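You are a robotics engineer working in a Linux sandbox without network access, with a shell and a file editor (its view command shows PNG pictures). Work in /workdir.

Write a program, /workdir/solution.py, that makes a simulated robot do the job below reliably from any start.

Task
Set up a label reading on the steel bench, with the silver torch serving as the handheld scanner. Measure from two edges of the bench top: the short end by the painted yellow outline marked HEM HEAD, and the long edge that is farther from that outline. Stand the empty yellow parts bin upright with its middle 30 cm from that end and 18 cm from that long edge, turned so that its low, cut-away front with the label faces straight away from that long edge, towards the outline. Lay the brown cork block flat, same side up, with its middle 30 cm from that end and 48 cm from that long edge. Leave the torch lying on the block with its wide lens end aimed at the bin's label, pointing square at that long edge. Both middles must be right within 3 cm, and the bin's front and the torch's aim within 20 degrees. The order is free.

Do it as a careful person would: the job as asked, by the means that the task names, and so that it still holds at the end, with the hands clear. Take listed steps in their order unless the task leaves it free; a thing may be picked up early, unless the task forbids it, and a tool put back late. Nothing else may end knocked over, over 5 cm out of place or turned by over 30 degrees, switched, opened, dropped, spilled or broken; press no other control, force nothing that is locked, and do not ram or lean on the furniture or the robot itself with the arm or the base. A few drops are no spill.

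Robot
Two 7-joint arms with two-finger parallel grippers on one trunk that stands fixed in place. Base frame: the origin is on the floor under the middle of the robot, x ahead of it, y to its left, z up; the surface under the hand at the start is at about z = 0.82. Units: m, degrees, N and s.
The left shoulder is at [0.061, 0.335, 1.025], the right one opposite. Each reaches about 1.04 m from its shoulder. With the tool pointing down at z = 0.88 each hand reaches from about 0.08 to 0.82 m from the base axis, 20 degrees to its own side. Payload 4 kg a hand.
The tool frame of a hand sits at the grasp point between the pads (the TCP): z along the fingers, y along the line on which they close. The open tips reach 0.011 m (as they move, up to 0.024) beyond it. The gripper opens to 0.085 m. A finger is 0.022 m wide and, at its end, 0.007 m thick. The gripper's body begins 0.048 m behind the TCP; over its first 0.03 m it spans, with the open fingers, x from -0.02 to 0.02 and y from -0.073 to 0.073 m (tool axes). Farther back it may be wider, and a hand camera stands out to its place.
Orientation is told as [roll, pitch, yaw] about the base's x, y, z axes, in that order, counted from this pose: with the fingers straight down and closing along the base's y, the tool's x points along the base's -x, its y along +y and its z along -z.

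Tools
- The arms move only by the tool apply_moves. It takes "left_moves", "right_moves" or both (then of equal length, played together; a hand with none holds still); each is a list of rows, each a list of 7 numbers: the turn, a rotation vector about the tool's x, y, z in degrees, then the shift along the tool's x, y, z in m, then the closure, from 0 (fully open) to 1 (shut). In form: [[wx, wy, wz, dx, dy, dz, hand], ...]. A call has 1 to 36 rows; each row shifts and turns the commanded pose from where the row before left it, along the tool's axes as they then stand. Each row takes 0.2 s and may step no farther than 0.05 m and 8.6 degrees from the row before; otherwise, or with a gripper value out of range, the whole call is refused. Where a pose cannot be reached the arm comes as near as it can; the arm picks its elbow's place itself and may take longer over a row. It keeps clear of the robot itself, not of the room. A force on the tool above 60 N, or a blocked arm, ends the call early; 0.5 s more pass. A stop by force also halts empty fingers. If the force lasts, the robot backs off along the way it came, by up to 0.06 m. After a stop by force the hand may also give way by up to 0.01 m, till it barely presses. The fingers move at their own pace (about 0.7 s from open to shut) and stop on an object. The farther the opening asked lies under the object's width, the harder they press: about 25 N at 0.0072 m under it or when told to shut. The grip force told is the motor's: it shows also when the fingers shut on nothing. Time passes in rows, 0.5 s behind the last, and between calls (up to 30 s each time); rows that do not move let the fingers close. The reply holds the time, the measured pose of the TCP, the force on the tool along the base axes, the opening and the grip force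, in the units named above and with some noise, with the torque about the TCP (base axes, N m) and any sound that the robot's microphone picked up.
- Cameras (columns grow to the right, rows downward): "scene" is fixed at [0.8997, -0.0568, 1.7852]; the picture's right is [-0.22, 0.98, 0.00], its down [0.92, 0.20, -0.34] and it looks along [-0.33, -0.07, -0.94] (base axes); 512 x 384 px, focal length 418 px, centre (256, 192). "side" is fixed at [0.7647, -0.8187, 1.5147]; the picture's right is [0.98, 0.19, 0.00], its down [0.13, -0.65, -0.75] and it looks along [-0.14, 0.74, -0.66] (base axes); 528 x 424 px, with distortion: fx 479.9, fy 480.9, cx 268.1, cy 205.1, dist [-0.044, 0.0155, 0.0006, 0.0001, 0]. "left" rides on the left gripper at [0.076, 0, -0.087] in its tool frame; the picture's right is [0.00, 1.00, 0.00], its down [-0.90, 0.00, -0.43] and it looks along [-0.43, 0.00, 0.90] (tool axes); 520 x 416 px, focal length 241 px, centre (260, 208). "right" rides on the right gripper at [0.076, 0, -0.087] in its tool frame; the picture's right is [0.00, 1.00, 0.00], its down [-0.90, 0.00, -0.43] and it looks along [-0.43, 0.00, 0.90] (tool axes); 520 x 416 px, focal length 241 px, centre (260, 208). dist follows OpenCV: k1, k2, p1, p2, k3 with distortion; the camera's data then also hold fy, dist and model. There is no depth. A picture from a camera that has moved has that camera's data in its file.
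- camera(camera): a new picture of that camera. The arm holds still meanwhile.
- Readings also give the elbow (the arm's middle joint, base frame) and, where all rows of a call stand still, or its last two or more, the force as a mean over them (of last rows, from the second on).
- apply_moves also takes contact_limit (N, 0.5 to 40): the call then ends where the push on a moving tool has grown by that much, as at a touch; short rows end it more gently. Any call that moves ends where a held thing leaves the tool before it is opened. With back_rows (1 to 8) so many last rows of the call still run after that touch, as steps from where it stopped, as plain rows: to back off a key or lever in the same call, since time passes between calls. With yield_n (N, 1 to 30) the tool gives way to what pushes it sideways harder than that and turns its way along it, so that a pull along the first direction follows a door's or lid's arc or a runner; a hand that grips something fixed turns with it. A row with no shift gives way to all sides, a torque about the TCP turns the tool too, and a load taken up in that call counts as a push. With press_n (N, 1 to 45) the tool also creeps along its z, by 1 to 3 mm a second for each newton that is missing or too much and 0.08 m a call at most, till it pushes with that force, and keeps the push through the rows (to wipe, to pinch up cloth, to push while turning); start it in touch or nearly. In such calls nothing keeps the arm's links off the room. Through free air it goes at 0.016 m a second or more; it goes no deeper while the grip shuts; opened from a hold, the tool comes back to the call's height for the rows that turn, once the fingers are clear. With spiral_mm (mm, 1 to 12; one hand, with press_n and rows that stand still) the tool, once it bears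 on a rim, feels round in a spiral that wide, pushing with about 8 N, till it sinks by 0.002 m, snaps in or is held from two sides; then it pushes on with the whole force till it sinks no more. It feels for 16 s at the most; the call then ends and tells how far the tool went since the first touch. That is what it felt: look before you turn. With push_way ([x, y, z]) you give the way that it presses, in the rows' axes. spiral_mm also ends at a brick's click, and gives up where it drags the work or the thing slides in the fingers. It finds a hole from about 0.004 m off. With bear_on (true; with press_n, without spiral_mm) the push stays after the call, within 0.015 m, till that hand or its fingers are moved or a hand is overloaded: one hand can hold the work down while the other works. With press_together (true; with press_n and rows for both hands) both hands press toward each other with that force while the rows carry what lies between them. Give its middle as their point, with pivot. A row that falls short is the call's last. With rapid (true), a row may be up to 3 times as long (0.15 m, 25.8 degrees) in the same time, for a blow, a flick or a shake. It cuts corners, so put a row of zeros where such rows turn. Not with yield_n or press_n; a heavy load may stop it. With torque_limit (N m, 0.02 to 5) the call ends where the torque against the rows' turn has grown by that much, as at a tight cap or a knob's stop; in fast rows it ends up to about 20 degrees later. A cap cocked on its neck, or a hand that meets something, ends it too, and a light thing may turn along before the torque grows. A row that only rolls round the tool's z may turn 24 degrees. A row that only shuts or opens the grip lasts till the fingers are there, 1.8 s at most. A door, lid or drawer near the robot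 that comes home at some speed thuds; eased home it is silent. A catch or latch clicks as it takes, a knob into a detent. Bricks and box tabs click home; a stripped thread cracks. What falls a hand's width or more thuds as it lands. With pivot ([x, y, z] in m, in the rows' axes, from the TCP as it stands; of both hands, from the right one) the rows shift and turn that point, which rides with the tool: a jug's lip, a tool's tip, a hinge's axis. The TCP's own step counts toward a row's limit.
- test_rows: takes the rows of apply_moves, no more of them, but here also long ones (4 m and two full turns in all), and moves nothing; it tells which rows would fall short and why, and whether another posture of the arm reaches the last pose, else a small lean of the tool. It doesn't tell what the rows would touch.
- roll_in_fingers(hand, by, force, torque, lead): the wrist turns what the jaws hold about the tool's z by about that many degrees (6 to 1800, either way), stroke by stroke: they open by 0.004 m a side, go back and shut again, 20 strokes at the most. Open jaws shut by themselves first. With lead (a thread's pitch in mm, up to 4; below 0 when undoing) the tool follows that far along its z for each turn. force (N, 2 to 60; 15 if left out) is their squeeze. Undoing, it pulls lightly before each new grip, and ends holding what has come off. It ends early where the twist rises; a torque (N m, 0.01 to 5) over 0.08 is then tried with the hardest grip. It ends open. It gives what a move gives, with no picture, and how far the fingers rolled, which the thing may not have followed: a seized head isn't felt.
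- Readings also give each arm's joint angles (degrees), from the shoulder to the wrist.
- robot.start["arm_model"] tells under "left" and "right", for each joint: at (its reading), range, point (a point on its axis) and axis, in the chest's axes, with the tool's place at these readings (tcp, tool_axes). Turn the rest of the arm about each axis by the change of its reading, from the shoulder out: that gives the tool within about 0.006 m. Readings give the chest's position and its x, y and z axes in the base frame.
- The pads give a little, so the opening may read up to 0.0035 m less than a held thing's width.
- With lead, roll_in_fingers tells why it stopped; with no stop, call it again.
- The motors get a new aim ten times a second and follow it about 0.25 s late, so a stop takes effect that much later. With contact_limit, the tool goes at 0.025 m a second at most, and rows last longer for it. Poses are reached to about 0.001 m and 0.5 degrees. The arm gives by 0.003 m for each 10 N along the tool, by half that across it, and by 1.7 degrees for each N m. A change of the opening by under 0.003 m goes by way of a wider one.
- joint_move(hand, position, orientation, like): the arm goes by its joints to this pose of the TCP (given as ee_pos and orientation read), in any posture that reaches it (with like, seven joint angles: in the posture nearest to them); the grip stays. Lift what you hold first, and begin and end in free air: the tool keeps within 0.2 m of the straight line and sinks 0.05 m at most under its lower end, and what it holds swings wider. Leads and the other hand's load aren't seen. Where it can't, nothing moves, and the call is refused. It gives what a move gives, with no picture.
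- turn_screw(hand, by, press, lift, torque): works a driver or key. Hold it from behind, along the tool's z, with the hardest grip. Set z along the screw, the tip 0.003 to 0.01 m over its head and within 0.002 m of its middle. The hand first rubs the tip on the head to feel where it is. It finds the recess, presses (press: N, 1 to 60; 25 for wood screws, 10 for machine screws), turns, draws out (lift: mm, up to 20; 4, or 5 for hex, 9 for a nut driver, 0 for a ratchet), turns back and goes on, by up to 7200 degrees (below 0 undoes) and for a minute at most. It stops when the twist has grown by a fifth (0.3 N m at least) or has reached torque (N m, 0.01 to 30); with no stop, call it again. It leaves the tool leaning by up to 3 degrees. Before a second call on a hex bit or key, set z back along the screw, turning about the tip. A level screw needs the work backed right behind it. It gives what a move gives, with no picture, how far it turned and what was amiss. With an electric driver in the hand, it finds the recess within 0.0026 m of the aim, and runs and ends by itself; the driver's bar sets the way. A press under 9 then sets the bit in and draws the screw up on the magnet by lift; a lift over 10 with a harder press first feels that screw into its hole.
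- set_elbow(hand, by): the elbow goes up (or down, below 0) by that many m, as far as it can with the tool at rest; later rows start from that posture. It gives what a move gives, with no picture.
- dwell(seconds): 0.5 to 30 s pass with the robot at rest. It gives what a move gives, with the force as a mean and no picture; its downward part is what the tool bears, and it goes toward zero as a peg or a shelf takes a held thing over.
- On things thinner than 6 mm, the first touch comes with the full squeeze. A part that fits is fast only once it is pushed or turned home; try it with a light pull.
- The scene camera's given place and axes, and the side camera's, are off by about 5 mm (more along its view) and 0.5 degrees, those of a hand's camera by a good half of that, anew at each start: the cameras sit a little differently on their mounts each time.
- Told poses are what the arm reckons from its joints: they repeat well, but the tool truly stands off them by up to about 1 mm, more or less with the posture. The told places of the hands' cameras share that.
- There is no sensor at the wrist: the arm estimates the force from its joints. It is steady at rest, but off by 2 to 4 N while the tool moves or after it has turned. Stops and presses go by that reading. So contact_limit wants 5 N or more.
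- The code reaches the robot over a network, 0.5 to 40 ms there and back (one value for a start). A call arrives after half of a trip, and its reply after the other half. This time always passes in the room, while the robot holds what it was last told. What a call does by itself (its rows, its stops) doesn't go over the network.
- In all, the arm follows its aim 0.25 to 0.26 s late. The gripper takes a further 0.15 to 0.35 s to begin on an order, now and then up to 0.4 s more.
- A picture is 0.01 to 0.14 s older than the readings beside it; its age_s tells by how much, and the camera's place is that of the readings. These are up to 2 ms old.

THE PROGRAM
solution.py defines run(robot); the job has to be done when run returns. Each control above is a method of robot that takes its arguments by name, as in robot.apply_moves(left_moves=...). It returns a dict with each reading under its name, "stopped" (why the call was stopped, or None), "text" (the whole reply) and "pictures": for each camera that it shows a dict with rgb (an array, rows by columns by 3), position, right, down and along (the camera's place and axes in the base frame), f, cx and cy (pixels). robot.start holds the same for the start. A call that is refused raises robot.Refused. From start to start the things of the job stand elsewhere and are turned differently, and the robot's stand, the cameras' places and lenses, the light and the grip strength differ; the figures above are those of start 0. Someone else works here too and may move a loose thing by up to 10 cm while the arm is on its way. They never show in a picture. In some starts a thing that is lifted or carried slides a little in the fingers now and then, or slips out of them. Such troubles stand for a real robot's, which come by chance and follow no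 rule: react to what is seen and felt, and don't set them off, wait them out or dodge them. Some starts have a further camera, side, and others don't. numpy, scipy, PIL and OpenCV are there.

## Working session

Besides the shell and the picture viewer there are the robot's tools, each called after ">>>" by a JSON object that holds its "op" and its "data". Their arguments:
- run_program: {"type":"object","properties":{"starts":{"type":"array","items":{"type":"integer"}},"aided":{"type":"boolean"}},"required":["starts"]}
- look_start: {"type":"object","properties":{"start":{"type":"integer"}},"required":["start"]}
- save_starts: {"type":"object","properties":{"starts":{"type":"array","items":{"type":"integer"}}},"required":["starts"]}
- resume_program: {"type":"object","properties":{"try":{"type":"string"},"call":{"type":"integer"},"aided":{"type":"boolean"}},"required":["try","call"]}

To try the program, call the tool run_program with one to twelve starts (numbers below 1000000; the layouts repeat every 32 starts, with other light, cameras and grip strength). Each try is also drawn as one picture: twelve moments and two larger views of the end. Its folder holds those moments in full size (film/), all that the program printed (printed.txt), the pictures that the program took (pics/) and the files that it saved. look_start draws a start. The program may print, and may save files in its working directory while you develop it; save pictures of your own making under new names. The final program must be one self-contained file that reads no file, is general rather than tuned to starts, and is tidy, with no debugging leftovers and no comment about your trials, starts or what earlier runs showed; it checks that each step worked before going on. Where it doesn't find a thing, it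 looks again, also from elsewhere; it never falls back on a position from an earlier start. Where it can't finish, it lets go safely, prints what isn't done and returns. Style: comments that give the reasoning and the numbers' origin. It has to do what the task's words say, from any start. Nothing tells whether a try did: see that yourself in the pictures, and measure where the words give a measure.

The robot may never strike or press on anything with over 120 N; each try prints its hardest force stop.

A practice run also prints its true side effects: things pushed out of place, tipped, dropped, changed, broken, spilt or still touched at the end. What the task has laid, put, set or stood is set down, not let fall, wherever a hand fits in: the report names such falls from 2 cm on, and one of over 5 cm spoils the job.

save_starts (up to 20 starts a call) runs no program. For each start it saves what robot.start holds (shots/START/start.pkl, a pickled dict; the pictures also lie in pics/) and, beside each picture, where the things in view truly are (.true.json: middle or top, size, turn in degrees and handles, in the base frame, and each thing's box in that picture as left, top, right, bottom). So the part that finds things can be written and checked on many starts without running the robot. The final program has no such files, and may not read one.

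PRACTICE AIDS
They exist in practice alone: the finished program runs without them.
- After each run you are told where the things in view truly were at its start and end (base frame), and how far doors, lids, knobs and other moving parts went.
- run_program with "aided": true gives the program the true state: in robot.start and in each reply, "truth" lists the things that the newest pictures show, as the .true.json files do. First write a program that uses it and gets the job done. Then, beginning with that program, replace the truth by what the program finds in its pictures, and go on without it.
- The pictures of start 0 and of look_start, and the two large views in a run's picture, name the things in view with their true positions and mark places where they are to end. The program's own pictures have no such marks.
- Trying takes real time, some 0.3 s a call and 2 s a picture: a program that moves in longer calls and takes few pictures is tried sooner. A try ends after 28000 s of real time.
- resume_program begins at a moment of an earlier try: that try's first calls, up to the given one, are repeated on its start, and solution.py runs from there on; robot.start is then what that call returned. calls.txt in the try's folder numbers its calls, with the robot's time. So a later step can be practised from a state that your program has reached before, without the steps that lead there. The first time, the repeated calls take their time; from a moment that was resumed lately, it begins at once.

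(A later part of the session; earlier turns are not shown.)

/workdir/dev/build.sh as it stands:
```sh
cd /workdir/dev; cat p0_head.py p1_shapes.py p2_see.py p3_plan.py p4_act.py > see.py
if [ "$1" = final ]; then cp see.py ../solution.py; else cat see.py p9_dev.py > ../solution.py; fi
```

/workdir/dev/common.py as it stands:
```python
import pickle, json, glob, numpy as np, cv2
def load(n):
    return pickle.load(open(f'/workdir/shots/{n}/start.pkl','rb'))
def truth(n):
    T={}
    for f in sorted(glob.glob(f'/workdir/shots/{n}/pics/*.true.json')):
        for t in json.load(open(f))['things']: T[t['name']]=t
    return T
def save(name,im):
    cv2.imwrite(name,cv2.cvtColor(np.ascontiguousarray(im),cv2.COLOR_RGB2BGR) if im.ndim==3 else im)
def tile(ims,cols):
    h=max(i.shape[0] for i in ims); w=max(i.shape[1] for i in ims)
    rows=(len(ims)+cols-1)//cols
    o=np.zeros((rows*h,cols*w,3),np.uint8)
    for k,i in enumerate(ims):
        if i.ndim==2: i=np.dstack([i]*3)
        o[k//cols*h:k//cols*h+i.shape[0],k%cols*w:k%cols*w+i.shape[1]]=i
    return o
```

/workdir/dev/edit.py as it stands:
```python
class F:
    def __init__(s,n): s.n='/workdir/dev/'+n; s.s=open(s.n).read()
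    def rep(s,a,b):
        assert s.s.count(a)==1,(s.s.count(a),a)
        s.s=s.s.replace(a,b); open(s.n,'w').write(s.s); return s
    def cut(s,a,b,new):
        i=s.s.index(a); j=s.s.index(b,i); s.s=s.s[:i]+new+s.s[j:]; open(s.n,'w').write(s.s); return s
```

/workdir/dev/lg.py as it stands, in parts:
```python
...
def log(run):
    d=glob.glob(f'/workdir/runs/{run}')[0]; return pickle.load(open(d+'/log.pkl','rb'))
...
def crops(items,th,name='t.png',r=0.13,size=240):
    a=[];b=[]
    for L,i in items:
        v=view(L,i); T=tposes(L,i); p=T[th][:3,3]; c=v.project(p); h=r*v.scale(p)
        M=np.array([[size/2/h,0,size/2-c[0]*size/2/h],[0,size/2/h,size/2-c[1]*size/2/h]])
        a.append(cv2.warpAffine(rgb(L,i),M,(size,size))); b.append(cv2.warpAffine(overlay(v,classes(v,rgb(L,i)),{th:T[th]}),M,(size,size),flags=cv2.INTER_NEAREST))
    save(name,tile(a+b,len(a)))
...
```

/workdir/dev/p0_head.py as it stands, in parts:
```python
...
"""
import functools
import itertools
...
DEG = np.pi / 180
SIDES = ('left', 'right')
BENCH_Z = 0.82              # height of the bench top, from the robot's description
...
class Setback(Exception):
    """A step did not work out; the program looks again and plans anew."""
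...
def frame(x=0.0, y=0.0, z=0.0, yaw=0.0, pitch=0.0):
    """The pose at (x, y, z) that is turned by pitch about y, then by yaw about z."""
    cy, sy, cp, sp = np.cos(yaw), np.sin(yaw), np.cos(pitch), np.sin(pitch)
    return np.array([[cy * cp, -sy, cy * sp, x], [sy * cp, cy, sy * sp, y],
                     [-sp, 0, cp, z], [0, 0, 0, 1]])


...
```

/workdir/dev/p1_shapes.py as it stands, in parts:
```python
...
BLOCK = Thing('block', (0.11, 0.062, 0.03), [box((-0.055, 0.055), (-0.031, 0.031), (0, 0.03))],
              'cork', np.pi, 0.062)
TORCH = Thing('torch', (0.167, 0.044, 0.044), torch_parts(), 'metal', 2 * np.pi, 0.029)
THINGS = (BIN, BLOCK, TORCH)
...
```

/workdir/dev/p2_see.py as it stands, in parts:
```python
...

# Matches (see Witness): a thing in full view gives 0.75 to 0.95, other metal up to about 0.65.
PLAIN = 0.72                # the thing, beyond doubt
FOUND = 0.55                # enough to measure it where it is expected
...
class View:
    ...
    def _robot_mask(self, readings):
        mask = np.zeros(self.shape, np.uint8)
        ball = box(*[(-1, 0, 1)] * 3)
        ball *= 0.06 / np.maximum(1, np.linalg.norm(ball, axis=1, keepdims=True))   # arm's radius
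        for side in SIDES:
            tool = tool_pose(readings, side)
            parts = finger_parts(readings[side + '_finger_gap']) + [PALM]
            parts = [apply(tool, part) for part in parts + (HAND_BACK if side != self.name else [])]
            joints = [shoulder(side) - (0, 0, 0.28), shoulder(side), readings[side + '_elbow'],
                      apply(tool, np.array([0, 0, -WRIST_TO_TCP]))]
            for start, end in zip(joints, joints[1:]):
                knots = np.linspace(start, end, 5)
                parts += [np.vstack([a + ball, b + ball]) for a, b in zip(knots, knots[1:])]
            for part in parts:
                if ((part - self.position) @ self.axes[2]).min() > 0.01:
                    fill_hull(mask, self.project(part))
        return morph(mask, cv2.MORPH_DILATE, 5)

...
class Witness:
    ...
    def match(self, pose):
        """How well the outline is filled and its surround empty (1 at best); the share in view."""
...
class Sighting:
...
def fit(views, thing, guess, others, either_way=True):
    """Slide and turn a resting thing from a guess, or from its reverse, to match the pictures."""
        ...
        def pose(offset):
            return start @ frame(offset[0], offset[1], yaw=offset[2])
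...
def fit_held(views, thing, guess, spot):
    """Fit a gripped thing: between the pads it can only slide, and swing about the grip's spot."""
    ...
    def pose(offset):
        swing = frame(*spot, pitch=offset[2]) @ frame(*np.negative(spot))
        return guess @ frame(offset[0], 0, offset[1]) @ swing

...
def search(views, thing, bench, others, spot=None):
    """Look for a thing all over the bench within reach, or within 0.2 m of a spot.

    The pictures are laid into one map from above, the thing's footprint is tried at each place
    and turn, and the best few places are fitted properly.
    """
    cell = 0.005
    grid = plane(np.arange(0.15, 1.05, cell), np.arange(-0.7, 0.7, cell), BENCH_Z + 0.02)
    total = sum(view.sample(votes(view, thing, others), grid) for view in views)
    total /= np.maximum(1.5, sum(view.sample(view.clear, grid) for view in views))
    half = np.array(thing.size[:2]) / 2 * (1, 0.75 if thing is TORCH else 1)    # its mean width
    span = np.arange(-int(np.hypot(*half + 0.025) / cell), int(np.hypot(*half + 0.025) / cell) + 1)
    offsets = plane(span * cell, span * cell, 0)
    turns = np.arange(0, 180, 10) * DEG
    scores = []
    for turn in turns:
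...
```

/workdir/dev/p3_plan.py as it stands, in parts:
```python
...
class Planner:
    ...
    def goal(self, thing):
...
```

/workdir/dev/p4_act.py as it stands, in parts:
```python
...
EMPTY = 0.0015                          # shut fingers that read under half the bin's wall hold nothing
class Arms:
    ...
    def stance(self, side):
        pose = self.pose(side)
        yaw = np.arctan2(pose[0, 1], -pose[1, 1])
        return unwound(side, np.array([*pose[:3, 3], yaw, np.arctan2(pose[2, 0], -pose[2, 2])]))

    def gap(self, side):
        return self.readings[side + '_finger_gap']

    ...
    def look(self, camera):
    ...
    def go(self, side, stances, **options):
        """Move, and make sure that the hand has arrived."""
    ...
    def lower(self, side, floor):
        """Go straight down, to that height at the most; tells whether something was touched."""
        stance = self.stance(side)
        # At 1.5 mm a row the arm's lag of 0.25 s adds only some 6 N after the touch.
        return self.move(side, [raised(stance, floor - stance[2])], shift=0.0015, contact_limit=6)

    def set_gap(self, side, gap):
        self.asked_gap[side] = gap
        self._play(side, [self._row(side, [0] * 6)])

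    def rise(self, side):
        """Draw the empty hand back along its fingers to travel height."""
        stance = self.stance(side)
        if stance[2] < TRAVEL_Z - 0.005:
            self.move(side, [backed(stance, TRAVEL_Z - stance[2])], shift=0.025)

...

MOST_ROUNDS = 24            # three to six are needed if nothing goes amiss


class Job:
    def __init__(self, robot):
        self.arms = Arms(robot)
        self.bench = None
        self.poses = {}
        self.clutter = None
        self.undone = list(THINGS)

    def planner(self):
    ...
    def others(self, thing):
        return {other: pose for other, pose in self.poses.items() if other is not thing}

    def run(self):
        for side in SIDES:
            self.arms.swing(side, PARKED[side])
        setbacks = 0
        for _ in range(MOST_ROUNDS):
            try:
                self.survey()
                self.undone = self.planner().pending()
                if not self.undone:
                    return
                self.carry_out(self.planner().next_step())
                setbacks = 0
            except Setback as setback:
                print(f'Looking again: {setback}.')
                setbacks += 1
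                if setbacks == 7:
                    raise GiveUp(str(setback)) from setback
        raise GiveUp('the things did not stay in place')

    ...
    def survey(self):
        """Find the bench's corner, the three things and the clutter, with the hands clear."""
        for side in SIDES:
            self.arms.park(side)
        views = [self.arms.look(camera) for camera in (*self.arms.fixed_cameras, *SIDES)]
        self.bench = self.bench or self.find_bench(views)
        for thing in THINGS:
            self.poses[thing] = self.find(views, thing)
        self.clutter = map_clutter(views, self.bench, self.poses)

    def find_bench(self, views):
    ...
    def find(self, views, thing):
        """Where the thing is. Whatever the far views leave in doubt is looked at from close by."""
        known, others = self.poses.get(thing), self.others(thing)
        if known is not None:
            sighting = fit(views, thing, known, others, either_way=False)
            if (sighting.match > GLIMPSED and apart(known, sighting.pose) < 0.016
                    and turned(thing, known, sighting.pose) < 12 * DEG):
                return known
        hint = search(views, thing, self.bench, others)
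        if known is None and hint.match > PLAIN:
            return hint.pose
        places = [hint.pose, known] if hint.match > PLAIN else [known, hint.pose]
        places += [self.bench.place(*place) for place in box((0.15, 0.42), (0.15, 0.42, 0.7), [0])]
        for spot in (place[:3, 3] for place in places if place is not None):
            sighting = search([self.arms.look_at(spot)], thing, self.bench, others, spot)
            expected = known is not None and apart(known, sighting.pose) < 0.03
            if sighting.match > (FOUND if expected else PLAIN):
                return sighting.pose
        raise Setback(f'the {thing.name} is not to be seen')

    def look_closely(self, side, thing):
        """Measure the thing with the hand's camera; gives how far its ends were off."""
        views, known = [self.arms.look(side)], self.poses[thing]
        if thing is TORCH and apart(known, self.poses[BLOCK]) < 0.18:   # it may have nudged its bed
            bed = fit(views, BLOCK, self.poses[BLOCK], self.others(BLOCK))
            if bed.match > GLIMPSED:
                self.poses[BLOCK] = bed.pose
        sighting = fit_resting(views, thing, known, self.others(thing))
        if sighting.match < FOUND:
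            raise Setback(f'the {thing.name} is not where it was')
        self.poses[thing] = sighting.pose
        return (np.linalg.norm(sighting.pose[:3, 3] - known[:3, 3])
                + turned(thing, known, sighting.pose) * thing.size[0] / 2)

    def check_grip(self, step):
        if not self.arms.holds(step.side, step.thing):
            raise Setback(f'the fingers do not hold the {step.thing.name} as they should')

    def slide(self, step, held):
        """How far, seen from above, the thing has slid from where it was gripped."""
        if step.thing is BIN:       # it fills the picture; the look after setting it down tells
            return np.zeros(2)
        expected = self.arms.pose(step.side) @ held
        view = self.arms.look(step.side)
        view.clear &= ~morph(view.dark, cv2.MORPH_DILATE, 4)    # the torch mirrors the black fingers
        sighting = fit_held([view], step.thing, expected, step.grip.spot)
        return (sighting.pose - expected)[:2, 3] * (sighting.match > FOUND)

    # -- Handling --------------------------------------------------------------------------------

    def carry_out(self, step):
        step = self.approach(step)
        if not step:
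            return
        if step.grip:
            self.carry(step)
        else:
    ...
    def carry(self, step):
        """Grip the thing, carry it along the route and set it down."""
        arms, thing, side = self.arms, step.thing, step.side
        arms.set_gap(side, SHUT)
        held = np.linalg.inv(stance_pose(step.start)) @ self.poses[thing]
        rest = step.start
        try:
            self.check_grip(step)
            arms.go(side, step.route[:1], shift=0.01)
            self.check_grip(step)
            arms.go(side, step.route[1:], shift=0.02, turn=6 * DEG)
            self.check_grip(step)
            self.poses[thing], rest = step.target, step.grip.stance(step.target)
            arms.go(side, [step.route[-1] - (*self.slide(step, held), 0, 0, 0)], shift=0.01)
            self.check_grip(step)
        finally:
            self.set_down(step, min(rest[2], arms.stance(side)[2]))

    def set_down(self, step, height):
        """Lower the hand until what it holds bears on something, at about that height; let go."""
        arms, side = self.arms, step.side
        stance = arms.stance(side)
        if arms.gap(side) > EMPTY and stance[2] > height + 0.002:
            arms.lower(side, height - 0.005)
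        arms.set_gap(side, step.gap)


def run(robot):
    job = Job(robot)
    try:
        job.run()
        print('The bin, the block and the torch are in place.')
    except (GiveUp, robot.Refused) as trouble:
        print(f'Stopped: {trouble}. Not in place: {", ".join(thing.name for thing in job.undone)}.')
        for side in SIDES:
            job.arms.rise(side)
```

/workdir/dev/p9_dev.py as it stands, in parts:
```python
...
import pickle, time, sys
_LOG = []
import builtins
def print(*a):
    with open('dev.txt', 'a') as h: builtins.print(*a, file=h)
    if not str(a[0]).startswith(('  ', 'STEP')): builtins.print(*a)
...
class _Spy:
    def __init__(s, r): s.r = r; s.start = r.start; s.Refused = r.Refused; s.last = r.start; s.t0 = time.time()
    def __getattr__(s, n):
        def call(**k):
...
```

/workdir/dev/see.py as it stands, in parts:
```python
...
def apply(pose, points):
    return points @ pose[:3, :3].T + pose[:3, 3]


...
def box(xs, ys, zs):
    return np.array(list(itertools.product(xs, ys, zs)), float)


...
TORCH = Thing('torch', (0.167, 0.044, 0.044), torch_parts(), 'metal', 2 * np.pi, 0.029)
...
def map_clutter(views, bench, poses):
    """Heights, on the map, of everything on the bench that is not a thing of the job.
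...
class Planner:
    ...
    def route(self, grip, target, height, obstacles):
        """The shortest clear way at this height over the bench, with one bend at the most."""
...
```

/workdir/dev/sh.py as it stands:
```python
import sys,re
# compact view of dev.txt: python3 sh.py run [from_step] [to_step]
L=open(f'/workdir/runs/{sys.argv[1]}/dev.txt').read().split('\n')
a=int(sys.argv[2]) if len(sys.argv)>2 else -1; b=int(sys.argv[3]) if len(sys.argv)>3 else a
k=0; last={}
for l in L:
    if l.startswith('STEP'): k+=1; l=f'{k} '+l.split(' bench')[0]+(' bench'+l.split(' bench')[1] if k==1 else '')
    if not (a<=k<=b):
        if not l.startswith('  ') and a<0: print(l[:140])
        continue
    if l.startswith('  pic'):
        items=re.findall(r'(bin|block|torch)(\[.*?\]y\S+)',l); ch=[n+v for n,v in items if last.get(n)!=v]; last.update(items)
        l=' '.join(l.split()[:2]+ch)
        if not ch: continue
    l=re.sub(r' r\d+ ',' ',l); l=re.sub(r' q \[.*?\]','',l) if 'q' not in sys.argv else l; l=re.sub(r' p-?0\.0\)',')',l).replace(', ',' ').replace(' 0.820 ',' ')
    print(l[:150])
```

```bash
cd /workdir/dev; export OMP_NUM_THREADS=1 OPENBLAS_NUM_THREADS=1; cat t_see.py | tail -25; ls ../shots | wc -l; python3 - <<'EOF'
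from lg import *
A=log('006_start9');B=log('009_start26');C=log('008_start13')
crops([(A,5),(B,0),(B,1),(B,3),(B,14),(C,48)],TORCH)
EOF
```

```text
NAMES={BIN:'parts bin',BLOCK:'sanding block',TORCH:'torch'}
def tpose(th,t): return frame(t['centre'][0],t['centre'][1],t['foot_top_z'][0],(t['yaw']-(90 if th is BIN else 0))*DEG)
def classes(v,rgb):
    o=(rgb*0.5).astype(np.uint8)
    for m,c in ((v.steel,(60,60,160)),(v.floor,(120,60,120)),(v.yellow,(255,255,0)),(v.cork,(255,100,0)),(v.metal,(0,255,255))): o[m]=c
    o[~v.clear]=rgb[~v.clear]//2+np.array([0,70,0],np.uint8)
    return o
def overlay(v,rgb,poses):
    o=rgb.copy()
    for th,p in poses.items():
        cs,_=cv2.findContours(v.outline(th,p).astype(np.uint8),cv2.RETR_LIST,cv2.CHAIN_APPROX_NONE); cv2.drawContours(o,cs,-1,(255,0,0),1)
    return o
if __name__=='__main__':
  for n in map(int,sys.argv[2:]):
    s=load(n);T=truth(n); t=time.time()
    V=[View(c,p,s) for c,p in s['pictures'].items() if c!=sys.argv[1]]
    t1=time.time(); b=Bench(V); t2=time.time()
    out=f'{n:3d} bench {b.corner[0,3]:.3f} {b.corner[1,3]:.3f} {heading(b.corner)/DEG:4.1f}'
    poses={}
    for th in THINGS:
        g=search(V,th,b,poses); poses[th]=g.pose; tp=tpose(th,T[NAMES[th]])
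        d=(g.pose-tp)[:2,3]*1000; a=wrap((heading(g.pose)-heading(tp))*2*np.pi/th.symmetry)*th.symmetry/2/np.pi/DEG
        out+=f' | {th.name} {d[0]:4.0f} {d[1]:4.0f} {a:4.0f} m{g.match:.2f}'
    print(out,f'| t {t1-t:.1f} {t2-t1:.1f} {time.time()-t2:.1f}',flush=True)
  save('t.png',tile([classes(v,s['pictures'][v.name]['rgb']) for v in V[:3]]+[overlay(v,s['pictures'][v.name]['rgb'],poses) for v in V[:3]],3))
32
```

View /workdir/dev/t.png

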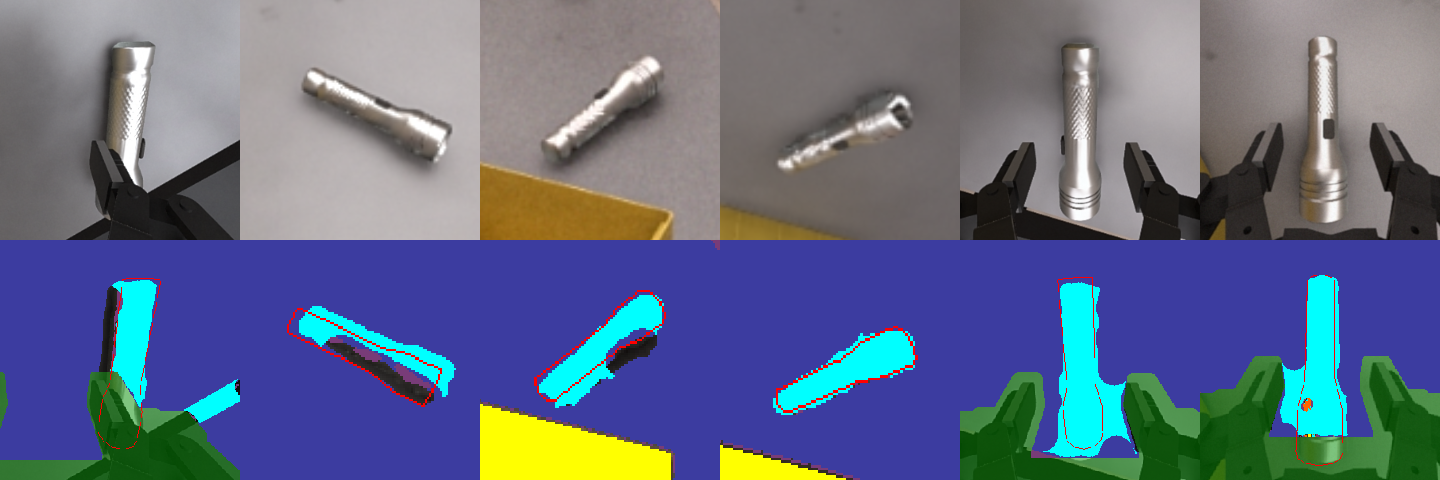

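```bash
cd /workdir/runs; cat 00[5689]*/dev.txt | grep -oE " g 0\.[0-9]+ [0-9.]+" | awk '$3>15{printf "%.3f\n",$2}' | sort | uniq -c | tr '\n' ';'; echo; cat 00[89]*/dev.txt | grep "stopped in row" | grep -oE "F \[[^]]*\]" | tr -d 'F[],' | awk '{printf "%.0f\n", sqrt($1*$1+$2*$2+$3*$3)}' | sort -n | uniq -c | tr '\n' ';'; echo; grep -h -iE "sound|heard|thud|click" 00[89]*/dev.txt | grep -oiE "(sound|heard).*" | sort | uniq -c; cat 009_start14/calls.txt | head -3; ls 009_start14
```

```text
     15 0.000;    140 0.003;     16 0.029;    220 0.030;    157 0.062;      5 0.063;
      2 0;     29 1;     28 2;     16 3;      6 4;
1 10.1 s joint_move
2 21.1 s joint_move
3 21.1 s camera
calls.txt
dev.txt
film
film.png
log.pkl
pics
printed.txt
solution.py
```

```bash
cd /workdir/dev; export OMP_NUM_THREADS=1 OPENBLAS_NUM_THREADS=1; cat > e.py <<'EOF'
from edit import F
f=F('p4_act.py')
f.cut("    def slide(self, step, held):","    # -- Handling",'''    def slide(self, step, held):
        """How far, seen from above, the block has slid from where it was gripped.

        The bin fills the picture, and the torch mirrors the fingers; for these two, the look after
        setting them down tells.
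        """
        if step.thing is not BLOCK:
            return np.zeros(2)
        expected = self.arms.pose(step.side) @ held
        sighting = fit_held([self.arms.look(step.side)], BLOCK, expected, step.grip.spot)
        return (sighting.pose - expected)[:2, 3] * (sighting.match > PLAIN)

''')
f.cut("        rest = step.start\n","def run(robot):",'''        try:
            self.check_grip(step)
            arms.go(side, step.route[:1], shift=0.01)
            self.check_grip(step)
            arms.go(side, step.route[1:], shift=0.02, turn=6 * DEG)
            self.check_grip(step)
            self.poses[thing] = step.target
            arms.go(side, [step.route[-1] - (*self.slide(step, held), 0, 0, 0)], shift=0.01)
        finally:
            self.set_down(step)

    def set_down(self, step):
        """Lower the hand until what it holds bears on the block or the bench, then let go."""
        arms, side = self.arms, step.side
        on_bench = step.grip.stance(frame(z=BENCH_Z))[2]
        if arms.gap(side) > EMPTY and arms.stance(side)[2] > on_bench + 0.002:
            arms.lower(side, on_bench - 0.005)
        arms.set_gap(side, step.gap)


''')
f.rep("""        self.undone = list(THINGS)
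""","""        self.missed = None      # a thing that a close look did not find where it was expected
        self.undone = list(THINGS)
""")
f.rep("""        self.clutter = map_clutter(views, self.bench, self.poses)
""","""        self.missed = None
        self.clutter = map_clutter(views, self.bench, self.poses)
""")
f.rep("""        if known is not None:
            sighting = fit(""","""        if known is not None and thing is not self.missed:
            sighting = fit(""")
f.rep("""            raise Setback(f'the {thing.name} is not where it was')""","""            self.missed = thing
            raise Setback(f'the {thing.name} is not where it was')""")
f.rep("""MOST_ROUNDS = 24            # three to six are needed if nothing goes amiss
""","""MOST_ROUNDS = 27            # three things, up to three steps for each, three tries for each step
MOST_SETBACKS = 7           # in a row; so many are no chance mishaps any more
""")
f.rep("setbacks == 7","setbacks == MOST_SETBACKS")
f.rep("""        for side in SIDES:
            job.arms.rise(side)
""","""        for side in SIDES:      # Job.carry has set down whatever they held
            with contextlib.suppress(robot.Refused):
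                job.arms.rise(side)
""")
F('p0_head.py').rep("import functools","import contextlib\nimport functools")
F('p1_shapes.py').rep("2 * np.pi, 0.029)","2 * np.pi, 0.03)")
f=F('p2_see.py')
f.rep("np.arange(-0.7, 0.7, cell)","np.arange(-0.62, 0.62, cell)")
f.rep("""all over the bench within reach, or within 0.2 m of a spot.""","""all over the bench before the robot, or within 0.2 m of a spot.""")
f.rep("""# Matches (see Witness): a thing in full view gives 0.75 to 0.95, other metal up to about 0.65.
""","""# Matches (see Witness). The cameras' errors cost a thing in full view up to a quarter of its match.
""")
f=F('p9_dev.py')
f.rep("s.t0 = time.time()\n","s.t0 = time.time(); s.start = {**r.start, 'pictures': {k: v for k, v in r.start['pictures'].items() if k != DROP}}\n")
f.rep("_LOG = []\n","_LOG = []\nDROP = 'side'\n")
EOF
python3 e.py; sh build.sh; awk 'length>100{print FILENAME":"FNR": "$0}' p[0-4]*.py; python3 t_see.py side $(seq 0 31) | awk '{print $1,$3,$4,$5,"|",$11,$17,$23, ($8*$8+$9*$9>400||$14*$14+$15*$15>400||$20*$20+$21*$21>400||$10*$10>64||$16*$16>64||$22*$22>64)?$0:""}' | paste - - | cut -c1-220
```

```text
p2_see.py:286:         barrel = apply(np.linalg.inv(others[BLOCK]) @ sighting.pose, box((-0.05, -0.025, 0), [0], [0]))
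p3_plan.py:401:         """Steps to free spots, the least detour first, from which one grip serves for the goal too."""
p4_act.py:10: EMPTY = 0.0015                          # shut fingers that read under half the bin's wall hold nothing
p4_act.py:273:         """Bring the open fingers to the thing, looking on the way; gives the step as last planned."""
0 0.355 0.293 -0.5 | m0.94 m0.91 m0.93 	1 0.296 0.251 0.0 | m0.94 m0.85 m0.92 
2 0.302 0.293 0.0 | m0.90 m0.87 m0.85 	3 0.299 0.299 0.0 | m0.95 m0.89 m0.92 
4 0.302 0.293 0.0 | m0.91 m0.86 m0.94 	5 0.353 0.296 0.0 | m0.86 m0.87 m0.84 
6 0.350 0.245 0.0 | m0.88 m0.91 m0.82 	7 0.350 0.245 0.0 | m0.86 m0.82 m0.87 
8 0.304 0.300 -0.5 | m0.91 m0.84 m0.87 	9 0.302 0.348 -0.5 | m0.83 m0.84 m0.94 
10 0.353 0.251 0.0 | m0.88 m0.90 m0.93 	11 0.256 0.297 -0.5 | m0.94 m0.87 m0.96 
12 0.344 0.250 0.5 | m0.92 m0.87 m0.87 	13 0.347 0.248 0.0 | m0.91 m0.83 m0.95 
14 0.302 0.347 0.0 | m0.93 m0.85 m0.98 	15 0.352 0.251 -0.5 | m0.92 m0.83 m0.94 
16 0.341 0.298 0.5 | m0.93 m0.85 m0.93 	17 0.301 0.300 -0.5 | m0.96 m0.85 m0.89 
18 0.299 0.299 0.0 | m0.95 m0.85 m0.91 	19 0.302 0.347 0.0 | m0.94 m0.83 m0.95 
20 0.350 0.350 -0.5 | m0.91 m0.95 m0.87 	21 0.251 0.350 0.0 | m0.87 m0.76 m0.79 
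22 0.302 0.299 0.0 | m0.87 m0.77 m0.87 	23 0.302 0.299 0.0 | m0.93 m0.85 m0.95 
24 0.253 0.300 -0.5 | m0.96 m0.83 m0.93 	25 0.302 0.299 0.0 | m0.94 m0.86 m0.94 
26 0.355 0.236 -0.5 | m0.88 m0.89 m0.83 	27 0.299 0.302 0.0 | m0.90 m0.87 m0.82 
28 0.347 0.251 0.0 | m0.85 m0.91 m0.90 	29 0.352 0.296 -0.5 | m0.85 m0.84 m0.83 
30 0.302 0.302 0.0 | m0.90 m0.86 m0.93 	31 0.238 0.345 0.5 | m0.90 m0.91 m0.93 
```

```bash
cd /workdir/dev; cat > e.py <<'EOF'
from edit import F
F('p2_see.py').rep("""        barrel = apply(np.linalg.inv(others[BLOCK]) @ sighting.pose, box((-0.05, -0.025, 0), [0], [0]))
""","""        barrel = apply(np.linalg.inv(others[BLOCK]) @ sighting.pose,
                       box((-0.05, -0.025, 0), (0,), (0,)))
""")
F('p3_plan.py').rep("Steps to free spots, the least detour first, from which one grip serves for the goal too.","Steps to free spots, least detour first, where some grip also serves at the goal.")
f=F('p4_act.py')
f.rep("# shut fingers that read under half the bin's wall hold nothing","# fingers closer than half the bin's wall hold nothing")
f.rep("Bring the open fingers to the thing, looking on the way; gives the step as last planned.","Bring the fingers to the thing, looking on the way; gives the step as last planned.")
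EOF
python3 e.py; sh build.sh
cat > be.py <<'EOF'
import glob,re,sys
XY="0(.35,.30) 1(.30,.25) 2(.30,.30) 3(.30,.30) 4(.30,.30) 5(.35,.30) 6(.35,.25) 7(.35,.25) 8(.30,.30) 9(.30,.35) 10(.35,.25) 11(.25,.30) 12(.35,.25) 13(.35,.25) 14(.30,.35) 15(.35,.25) 16(.35,.30) 17(.30,.30) 18(.30,.30) 19(.30,.35) 20(.35,.35) 21(.25,.35) 22(.30,.30) 23(.30,.30) 24(.25,.30) 25(.30,.30) 26(.35,.25) 27(.30,.30) 28(.35,.25) 29(.35,.30) 30(.30,.30) 31(.25,.35)"
XY={int(a):(float(b),float(c)) for a,b,c in re.findall(r'(\d+)\((.*?),(.*?)\)',XY)}
if __name__=='__main__':
  for d in sorted(sum([glob.glob('/workdir/runs/'+a) for a in sys.argv[1:]],[])):
    n=int(d.split('start')[1]); m=re.search(r'bench \((\S+) (\S+) \S+ y(\S+)',open(d+'/dev.txt').read())
    print(n,'(%.0f %.0f %s)'%((float(m[1])-XY[n%32][0])*1000,(float(m[2])-XY[n%32][1])*1000,m[3]),end='; ')
EOF
python3 be.py '00[689]*'
```

```text
0 (5 -1 -0.5); 18 (7 3 -0.5); 29 (-1 -1 -0.5); 31 (-2 0 0.0); 7 (-1 -2 -0.5); 9 (-1 -9 0.0); 10 (2 1 -0.5); 13 (-3 1 0.0); 2 (-1 -4 0.0); 20 (0 0 0.0); 26 (-1 1 -0.5); 3 (1 3 -0.5); 4 (2 5 0.0); 5 (3 2 0.0); 6 (0 -5 0.0); 9 (-1 -9 0.0); 11 (1 2 0.0); 12 (0 7 0.0); 14 (2 0 0.0); 16 (-3 5 0.0); 17 (-1 -1 0.0); 19 (2 -9 0.0); 21 (-2 1 -0.5); 26 (-1 1 -0.5); 29 (-1 -1 -0.5); 8 (7 3 -0.5); 
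```

>>> {"op": "run_program", "data": {"starts": [54,55,56,57,59,60,62,32,37,38], "aided": true}}

```text
start 54: the program ran to its end; ended at 133 s after 70 calls; force stops 0; side effects: none; picture: runs/010_start54/film.png
truly, at the start (base frame, m): parts bin middle [0.671, 0.065, 0.882], turned 50.0 degrees; sanding block middle [0.782, -0.152, 0.835], turned -90.0 degrees; torch middle [0.53, -0.237, 0.842], turned 108.0 degrees; cross screwdriver middle [0.483, -0.45, 0.835], turned -90.0 degrees; 58 mm bevelled hem roller middle [0.66, -0.38, 0.845], turned -90.0 degrees; 50 mm bevelled hem roller middle [0.66, -0.453, 0.845], turned -90.0 degrees; roller rack middle [0.66, -0.49, 0.843], turned -90.0 degrees; 50 mm flat hem roller middle [0.66, -0.527, 0.845], turned -90.0 degrees
truly, at the end (base frame, m): parts bin middle [0.478, -0.008, 0.882], turned 90.0 degrees; sanding block middle [0.779, -0.01, 0.835], turned 179.0 degrees; torch middle [0.796, -0.01, 0.871], turned 179.0 degrees; cross screwdriver middle [0.483, -0.45, 0.835], turned -90.0 degrees; 50 mm flat hem roller middle [0.66, -0.527, 0.845], turned -90.0 degrees; 50 mm bevelled hem roller middle [0.66, -0.453, 0.845], turned -90.0 degrees; locating pin middle [0.66, -0.709, 0.868], turned -90.0 degrees; roller rack middle [0.66, -0.49, 0.843], turned -90.0 degrees; 58 mm bevelled hem roller middle [0.66, -0.38, 0.845], turned -90.0 degrees; pin block middle [0.66, -0.765, 0.837], turned -90.0 degrees
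The bin, the block and the torch are in place.

start 55: the program ran to its end; ended at 134 s after 74 calls; force stops 0; side effects: none; picture: runs/010_start55/film.png
truly, at the start (base frame, m): parts bin middle [0.621, 0.185, 0.882], turned 50.0 degrees; sanding block middle [0.683, -0.205, 0.835], turned -90.0 degrees; torch middle [0.456, -0.149, 0.842], turned 132.0 degrees; cross screwdriver middle [0.492, -0.45, 0.835], turned -90.0 degrees; 58 mm bevelled hem roller middle [0.66, -0.38, 0.845], turned -90.0 degrees
truly, at the end (base frame, m): parts bin middle [0.471, 0.002, 0.882], turned 90.0 degrees; sanding block middle [0.783, 0.001, 0.835], turned -180.0 degrees; torch middle [0.792, 0.001, 0.871], turned 179.0 degrees; cross screwdriver middle [0.492, -0.45, 0.835], turned -90.0 degrees; 50 mm flat hem roller middle [0.66, -0.527, 0.845], turned -90.0 degrees; 50 mm bevelled hem roller middle [0.66, -0.453, 0.845], turned -90.0 degrees; locating pin middle [0.66, -0.709, 0.868], turned -90.0 degrees; roller rack middle [0.66, -0.49, 0.843], turned -90.0 degrees; 58 mm bevelled hem roller middle [0.66, -0.38, 0.845], turned -90.0 degrees; pin block middle [0.66, -0.765, 0.837], turned -90.0 degrees
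The bin, the block and the torch are in place.

start 56: the program ran to its end; ended at 133 s after 74 calls; force stops 0; side effects: none; picture: runs/010_start56/film.png
truly, at the start (base frame, m): parts bin middle [0.563, 0.122, 0.882], turned 50.0 degrees; sanding block middle [0.648, -0.238, 0.835], turned -90.0 degrees; torch middle [0.375, -0.278, 0.842], turned -140.0 degrees; 58 mm bevelled hem roller middle [0.61, -0.38, 0.845], turned -90.0 degrees; cross screwdriver middle [0.35, -0.527, 0.835], turned -90.0 degrees; 50 mm bevelled hem roller middle [0.61, -0.453, 0.845], turned -90.0 degrees; roller rack middle [0.61, -0.49, 0.843], turned -90.0 degrees
truly, at the end (base frame, m): parts bin middle [0.43, -0.004, 0.882], turned 90.0 degrees; sanding block middle [0.733, -0.002, 0.835], turned 2.0 degrees; torch middle [0.749, -0.001, 0.871], turned -180.0 degrees; cross screwdriver middle [0.35, -0.527, 0.835], turned -90.0 degrees; 50 mm flat hem roller middle [0.61, -0.527, 0.845], turned -90.0 degrees; 50 mm bevelled hem roller middle [0.61, -0.453, 0.845], turned -90.0 degrees; locating pin middle [0.61, -0.709, 0.868], turned -90.0 degrees; roller rack middle [0.61, -0.49, 0.843], turned -90.0 degrees; 58 mm bevelled hem roller middle [0.61, -0.38, 0.845], turned -90.0 degrees; pin block middle [0.61, -0.765, 0.837], turned -90.0 degrees
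The bin, the block and the torch are in place.

start 57: the program ran to its end; ended at 142 s after 74 calls; force stops 0; side effects: none; picture: runs/010_start57/film.png
truly, at the start (base frame, m): parts bin middle [0.639, 0.124, 0.882], turned 50.0 degrees; sanding block middle [0.608, -0.145, 0.835], turned -90.0 degrees; torch middle [0.445, -0.263, 0.842], turned 12.0 degrees; 58 mm bevelled hem roller middle [0.66, -0.38, 0.845], turned -90.0 degrees; cross screwdriver middle [0.4, -0.513, 0.835], turned -90.0 degrees; 50 mm bevelled hem roller middle [0.66, -0.453, 0.845], turned -90.0 degrees; roller rack middle [0.66, -0.49, 0.843], turned -90.0 degrees; 50 mm flat hem roller middle [0.66, -0.527, 0.845], turned -90.0 degrees
truly, at the end (base frame, m): parts bin middle [0.472, 0.003, 0.882], turned 90.0 degrees; sanding block middle [0.776, 0.001, 0.835], turned 180.0 degrees; torch middle [0.788, 0.0, 0.871], turned 179.0 degrees; cross screwdriver middle [0.4, -0.513, 0.835], turned -90.0 degrees; 50 mm flat hem roller middle [0.66, -0.527, 0.845], turned -90.0 degrees; 50 mm bevelled hem roller middle [0.66, -0.453, 0.845], turned -90.0 degrees; locating pin middle [0.66, -0.709, 0.868], turned -90.0 degrees; roller rack middle [0.66, -0.49, 0.843], turned -90.0 degrees; 58 mm bevelled hem roller middle [0.66, -0.38, 0.845], turned -90.0 degrees; pin block middle [0.66, -0.765, 0.837], turned -90.0 degrees
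The bin, the block and the torch are in place.

start 59: the program ran to its end; ended at 154 s after 84 calls; force stops 0; side effects: none; picture: runs/010_start59/film.png
truly, at the start (base frame, m): parts bin middle [0.708, 0.097, 0.882], turned 50.0 degrees; sanding block middle [0.654, -0.172, 0.835], turned -90.0 degrees; torch middle [0.533, -0.125, 0.842], turned -136.0 degrees; cross screwdriver middle [0.4, -0.377, 0.835], turned -90.0 degrees; 58 mm bevelled hem roller middle [0.66, -0.38, 0.845], turned -90.0 degrees; 50 mm bevelled hem roller middle [0.66, -0.453, 0.845], turned -90.0 degrees
truly, at the end (base frame, m): parts bin middle [0.473, 0.003, 0.882], turned 90.0 degrees; sanding block middle [0.783, 0.004, 0.835], turned 180.0 degrees; torch middle [0.793, 0.002, 0.871], turned 179.0 degrees; 50 mm flat hem roller middle [0.66, -0.527, 0.845], turned -90.0 degrees; cross screwdriver middle [0.4, -0.377, 0.835], turned -90.0 degrees; 50 mm bevelled hem roller middle [0.66, -0.453, 0.845], turned -90.0 degrees; roller rack middle [0.66, -0.49, 0.843], turned -90.0 degrees; 58 mm bevelled hem roller middle [0.66, -0.38, 0.845], turned -90.0 degrees
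The bin, the block and the torch are in place.

start 60: the program ran to its end; ended at 147 s after 75 calls; force stops 0; side effects: none; picture: runs/010_start60/film.png
truly, at the start (base frame, m): parts bin middle [0.684, 0.045, 0.882], turned 50.0 degrees; sanding block middle [0.715, -0.176, 0.835], turned -90.0 degrees; torch middle [0.586, -0.323, 0.842], turned -96.0 degrees; cross screwdriver middle [0.45, -0.588, 0.835], turned -90.0 degrees; 58 mm bevelled hem roller middle [0.71, -0.43, 0.845], turned -90.0 degrees; 50 mm bevelled hem roller middle [0.71, -0.503, 0.845], turned -90.0 degrees; roller rack middle [0.71, -0.54, 0.843], turned -90.0 degrees; 50 mm flat hem roller middle [0.71, -0.577, 0.845], turned -90.0 degrees
truly, at the end (base frame, m): parts bin middle [0.53, -0.045, 0.882], turned 90.0 degrees; sanding block middle [0.83, -0.046, 0.835], turned -1.0 degrees; torch middle [0.843, -0.047, 0.871], turned 179.0 degrees; cross screwdriver middle [0.45, -0.588, 0.835], turned -90.0 degrees; 50 mm flat hem roller middle [0.71, -0.577, 0.845], turned -90.0 degrees; 50 mm bevelled hem roller middle [0.71, -0.503, 0.845], turned -90.0 degrees; roller rack middle [0.71, -0.54, 0.843], turned -90.0 degrees; 58 mm bevelled hem roller middle [0.71, -0.43, 0.845], turned -90.0 degrees; locating pin middle [0.71, -0.759, 0.868], turned -90.0 degrees
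The bin, the block and the torch are in place.

start 62: the program ran to its end; ended at 155 s after 88 calls; force stops 0; side effects: none; picture: runs/010_start62/film.png
truly, at the start (base frame, m): parts bin middle [0.659, 0.044, 0.882], turned 50.0 degrees; sanding block middle [0.68, -0.189, 0.835], turned -90.0 degrees; torch middle [0.489, -0.244, 0.842], turned 80.0 degrees; cross screwdriver middle [0.4, -0.495, 0.835], turned -90.0 degrees; 58 mm bevelled hem roller middle [0.66, -0.38, 0.845], turned -90.0 degrees; 50 mm bevelled hem roller middle [0.66, -0.453, 0.845], turned -90.0 degrees
truly, at the end (base frame, m): parts bin middle [0.473, 0.001, 0.882], turned 90.0 degrees; sanding block middle [0.777, 0.002, 0.835], turned -180.0 degrees; torch middle [0.784, 0.001, 0.871], turned 179.0 degrees; cross screwdriver middle [0.4, -0.495, 0.835], turned -90.0 degrees; 50 mm flat hem roller middle [0.66, -0.527, 0.845], turned -90.0 degrees; 50 mm bevelled hem roller middle [0.66, -0.453, 0.845], turned -90.0 degrees; locating pin middle [0.66, -0.709, 0.868], turned -90.0 degrees; roller rack middle [0.66, -0.49, 0.843], turned -90.0 degrees; 58 mm bevelled hem roller middle [0.66, -0.38, 0.845], turned -90.0 degrees; pin block middle [0.66, -0.765, 0.837], turned -90.0 degrees
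Looking again: the left hand was stopped: stopped in row 5 (left hand): the held thing left the tool; the commanded pose is now the measured one.
The bin, the block and the torch are in place.

start 32: the program ran to its end; ended at 192 s after 107 calls; force stops 0; side effects: none; picture: runs/010_start32/film.png
truly, at the start (base frame, m): parts bin middle [0.778, 0.001, 0.882], turned 50.0 degrees; sanding block middle [0.757, -0.267, 0.835], turned -90.0 degrees; torch middle [0.582, -0.379, 0.842], turned 82.0 degrees; cross screwdriver middle [0.45, -0.54, 0.835], turned -90.0 degrees; 58 mm bevelled hem roller middle [0.71, -0.38, 0.845], turned -90.0 degrees; 50 mm bevelled hem roller middle [0.71, -0.453, 0.845], turned -90.0 degrees; roller rack middle [0.71, -0.49, 0.843], turned -90.0 degrees; 50 mm flat hem roller middle [0.71, -0.527, 0.845], turned -90.0 degrees
truly, at the end (base frame, m): parts bin middle [0.524, 0.001, 0.882], turned 90.0 degrees; sanding block middle [0.823, 0.0, 0.835], turned 180.0 degrees; torch middle [0.839, 0.0, 0.871], turned -179.0 degrees; cross screwdriver middle [0.45, -0.54, 0.835], turned -90.0 degrees; 50 mm flat hem roller middle [0.71, -0.527, 0.845], turned -90.0 degrees; 50 mm bevelled hem roller middle [0.71, -0.453, 0.845], turned -90.0 degrees; locating pin middle [0.71, -0.709, 0.868], turned -90.0 degrees; roller rack middle [0.71, -0.49, 0.843], turned -90.0 degrees; locating pin middle [0.71, -0.746, 0.868], turned -90.0 degrees; 58 mm bevelled hem roller middle [0.71, -0.38, 0.845], turned -90.0 degrees
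Looking again: the right hand was stopped: stopped in row 1 (right hand): the held thing left the tool; the commanded pose is now the measured one.
The bin, the block and the torch are in place.

start 37: the program ran to its end; ended at 174 s after 104 calls; force stops 0; side effects: none; picture: runs/010_start37/film.png
truly, at the start (base frame, m): parts bin middle [0.715, 0.095, 0.882], turned 50.0 degrees; sanding block middle [0.716, -0.237, 0.835], turned -90.0 degrees; torch middle [0.564, -0.238, 0.842], turned 12.0 degrees; cross screwdriver middle [0.45, -0.418, 0.835], turned -90.0 degrees; 58 mm bevelled hem roller middle [0.71, -0.38, 0.845], turned -90.0 degrees
truly, at the end (base frame, m): parts bin middle [0.536, 0.001, 0.882], turned 90.0 degrees; sanding block middle [0.835, -0.001, 0.835], turned 180.0 degrees; torch middle [0.849, 0.001, 0.869], turned -177.0 degrees; cross screwdriver middle [0.45, -0.418, 0.835], turned -90.0 degrees; 50 mm flat hem roller middle [0.71, -0.527, 0.845], turned -90.0 degrees; 50 mm bevelled hem roller middle [0.71, -0.453, 0.845], turned -90.0 degrees; locating pin middle [0.71, -0.709, 0.868], turned -90.0 degrees; roller rack middle [0.71, -0.49, 0.843], turned -90.0 degrees; 58 mm bevelled hem roller middle [0.71, -0.38, 0.845], turned -90.0 degrees
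Looking again: the torch is not where it was.
The bin, the block and the torch are in place.

start 38: the program ran to its end; ended at 215 s after 111 calls; force stops 0; side effects: none; picture: runs/010_start38/film.png
truly, at the start (base frame, m): parts bin middle [0.789, 0.083, 0.882], turned 50.0 degrees; sanding block middle [0.818, -0.302, 0.835], turned -90.0 degrees; torch middle [0.668, -0.314, 0.842], turned 20.0 degrees; cross screwdriver middle [0.518, -0.5, 0.835], turned -90.0 degrees; 58 mm bevelled hem roller middle [0.71, -0.43, 0.845], turned -90.0 degrees; 50 mm bevelled hem roller middle [0.71, -0.503, 0.845], turned -90.0 degrees; roller rack middle [0.71, -0.54, 0.843], turned -90.0 degrees
truly, at the end (base frame, m): parts bin middle [0.524, -0.049, 0.882], turned 90.0 degrees; sanding block middle [0.831, -0.048, 0.835], turned -180.0 degrees; torch middle [0.846, -0.048, 0.871], turned 179.0 degrees; cross screwdriver middle [0.518, -0.5, 0.835], turned -90.0 degrees; 50 mm flat hem roller middle [0.71, -0.577, 0.845], turned -90.0 degrees; 50 mm bevelled hem roller middle [0.71, -0.503, 0.845], turned -90.0 degrees; roller rack middle [0.71, -0.54, 0.843], turned -90.0 degrees; 58 mm bevelled hem roller middle [0.71, -0.43, 0.845], turned -90.0 degrees; locating pin middle [0.71, -0.759, 0.868], turned -90.0 degrees
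The bin, the block and the torch are in place.
```

```bash
cd /workdir/dev; for n in 62 32 37; do echo "-- $n"; python3 sh.py 010_start$n | cut -c1-90; done; grep -B12 -A14 "Looking again" ../runs/010_start37/dev.txt | sed -E 's/ q \[[^]]*\]//; s/ s bin\[[^]]*\]\S*//; s/ block\[[^]]*\]\S*//' | cut -c1-130
```

```text
-- 62
1 STEP bin left  lean10 yaw-40 h0.020 to (0.476 0.002 0.820 y0.0 p-0.0) bench (0.296 0.302
2 STEP bin left  lean0 yaw-0 h0.020 to (0.476 0.002 0.820 y0.0 p-0.0)
3 STEP block right  lean25 yaw90 h0.020 to (0.776 0.002 0.820 y0.0 p-0.0)
4 STEP torch left  lean25 yaw-98 h0.045 to (0.785 0.002 0.850 y180.0 p-0.0)
Looking again: the left hand was stopped: stopped in row 5 (left hand): the held thing lef
5 STEP torch left  lean25 yaw-99 h0.045 to (0.785 0.002 0.850 y180.0 p-0.0)
The bin, the block and the torch are in place.

-- 32
1 STEP bin left  lean18 yaw-40 h0.020 to (0.524 0.001 0.820 y-0.5 p-0.0) bench (0.346 0.30
2 STEP block right draw lean15 yaw5 h0.000 to (0.693 -0.230 0.820 y90.0 p-0.0)
3 STEP block right  lean10 yaw90 h0.020 to (0.722 -0.201 0.820 y-0.5 p-0.0)
4 STEP block right  lean31 yaw-2 h0.020 to (0.823 -0.002 0.820 y-0.5 p-0.0)
5 STEP torch right  lean0 yaw-97 h0.020 to (0.561 -0.279 0.820 y179.5 p-0.0)
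Looking again: the right hand was stopped: stopped in row 1 (right hand): the held thing l
6 STEP torch left  lean37 yaw-5 h0.045 to (0.836 0.000 0.850 y179.5 p-0.0)
The bin, the block and the torch are in place.

-- 37
1 STEP bin left  lean10 yaw-43 h0.020 to (0.533 0.001 0.820 y-0.5 p-0.0) bench (0.355 0.30
2 STEP block right  lean18 yaw90 h0.020 to (0.771 -0.201 0.820 y-0.5 p-0.0)
3 STEP block right  lean31 yaw1 h0.020 to (0.832 -0.002 0.820 y-0.5 p-0.0)
4 STEP torch right  lean0 yaw11 h0.020 to (0.570 -0.240 0.820 y149.5 p-0.0)
Looking again: the torch is not where it was.
5 STEP torch right  lean0 yaw-3 h0.020 to (0.651 -0.200 0.820 y149.5 p-0.0)
6 STEP torch left  lean37 yaw-31 h0.045 to (0.844 -0.002 0.850 y179.5 p-0.0)
The bin, the block and the torch are in place.

  pic21 left torch[0.564, -0.238, 0.842]y12.0t0
  pic22 right torch[0.564, -0.238, 0.842]y12.0t0
  FIND bin (0.536 0.007 0.820 y-1.5 p-0.0) m0.91 nv3
  FIND block (0.836 0.001 0.820 y-3.6 p-0.0) m0.76 nv3
  FIND torch (0.567 -0.233 0.820 y10.7 p-0.0) m0.92 nv3
STEP torch right  lean0 yaw11 h0.020 to (0.570 -0.240 0.820 y149.5 p-0.0) bench (0.355 0.302 0.820 y-0.5 p-0.0)
  mv t100.0 r151 a r n15 [0.5477, -0.2383, 1.0192] F [1.3, 0.9, -1.5] g 0.0603 0.1 
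  pic23 right torch[0.564, -0.238, 0.842]y12.0t0
  fit_resting torch (0.568 -0.234 0.820 y10.7 p-0.0) -> (0.559 -0.240 0.820 y12.7 p-0.0) m0.96 s200
  mv t101.4 r153 a r n4 [0.5392, -0.2451, 0.9045] F [1.6, 1.5, -0.2] g 0.0603 0.0 
  pic24 right torch[0.605, -0.312, 0.841]y-2.0t68
  fit_resting torch (0.559 -0.240 0.820 y12.7 p-0.0) -> (0.408 -0.149 0.820 y-38.0 p-0.0) m0.00 s0
Looking again: the torch is not where it was.
  mv t103.1 r158 a r n5 [0.5383, -0.2448, 1.0204] F [0.8, -0.9, 0.9] g 0.0603 0.1 
  mv t106.6 r163 a r n15 [0.4606, -0.5506, 1.1603] F [1.3, 2.4, -0.5] g 0.0851 0.1 
  pic25 scene torch[0.605, -0.314, 0.84]y-2.0t72
  pic26 left torch[0.605, -0.314, 0.84]y-2.0t72
  pic27 right torch[0.605, -0.314, 0.84]y-2.0t72
  FIND bin (0.536 0.007 0.820 y-0.5 p-0.0) m0.91 nv3
  FIND block (0.836 0.001 0.820 y-3.6 p-0.0) m0.77 nv3
  fit_resting torch (0.610 -0.305 0.820 y0.0 p0.0) -> (0.604 -0.309 0.820 y-6.2 p-0.0) m0.81 s47
  fit_resting torch (0.695 -0.340 0.820 y130.0 p0.0) -> (0.611 -0.308 0.820 y-179.9 p-0.0) m0.72 s36
  mv t110.4 r169 a r n14 [0.5034, -0.3115, 1.0994] F [1.2, 1.0, -0.6] g 0.0851 0.1 
  pic28 right torch[0.605, -0.314, 0.84]y-2.0t72
  mv t113.8 r174 a r n14 [0.4609, -0.5511, 1.1596] F [1.3, 3.4, -0.8] g 0.0851 0.0 
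  fit_resting torch (0.605 -0.310 0.820 y0.0 p0.0) -> (0.600 -0.312 0.820 y-3.4 p-0.0) m0.92 s135
STEP torch right  lean0 yaw-3 h0.020 to (0.651 -0.200 0.820 y149.5 p-0.0) bench (0.355 0.302 0.820 y-0.5 p-0.0)
```

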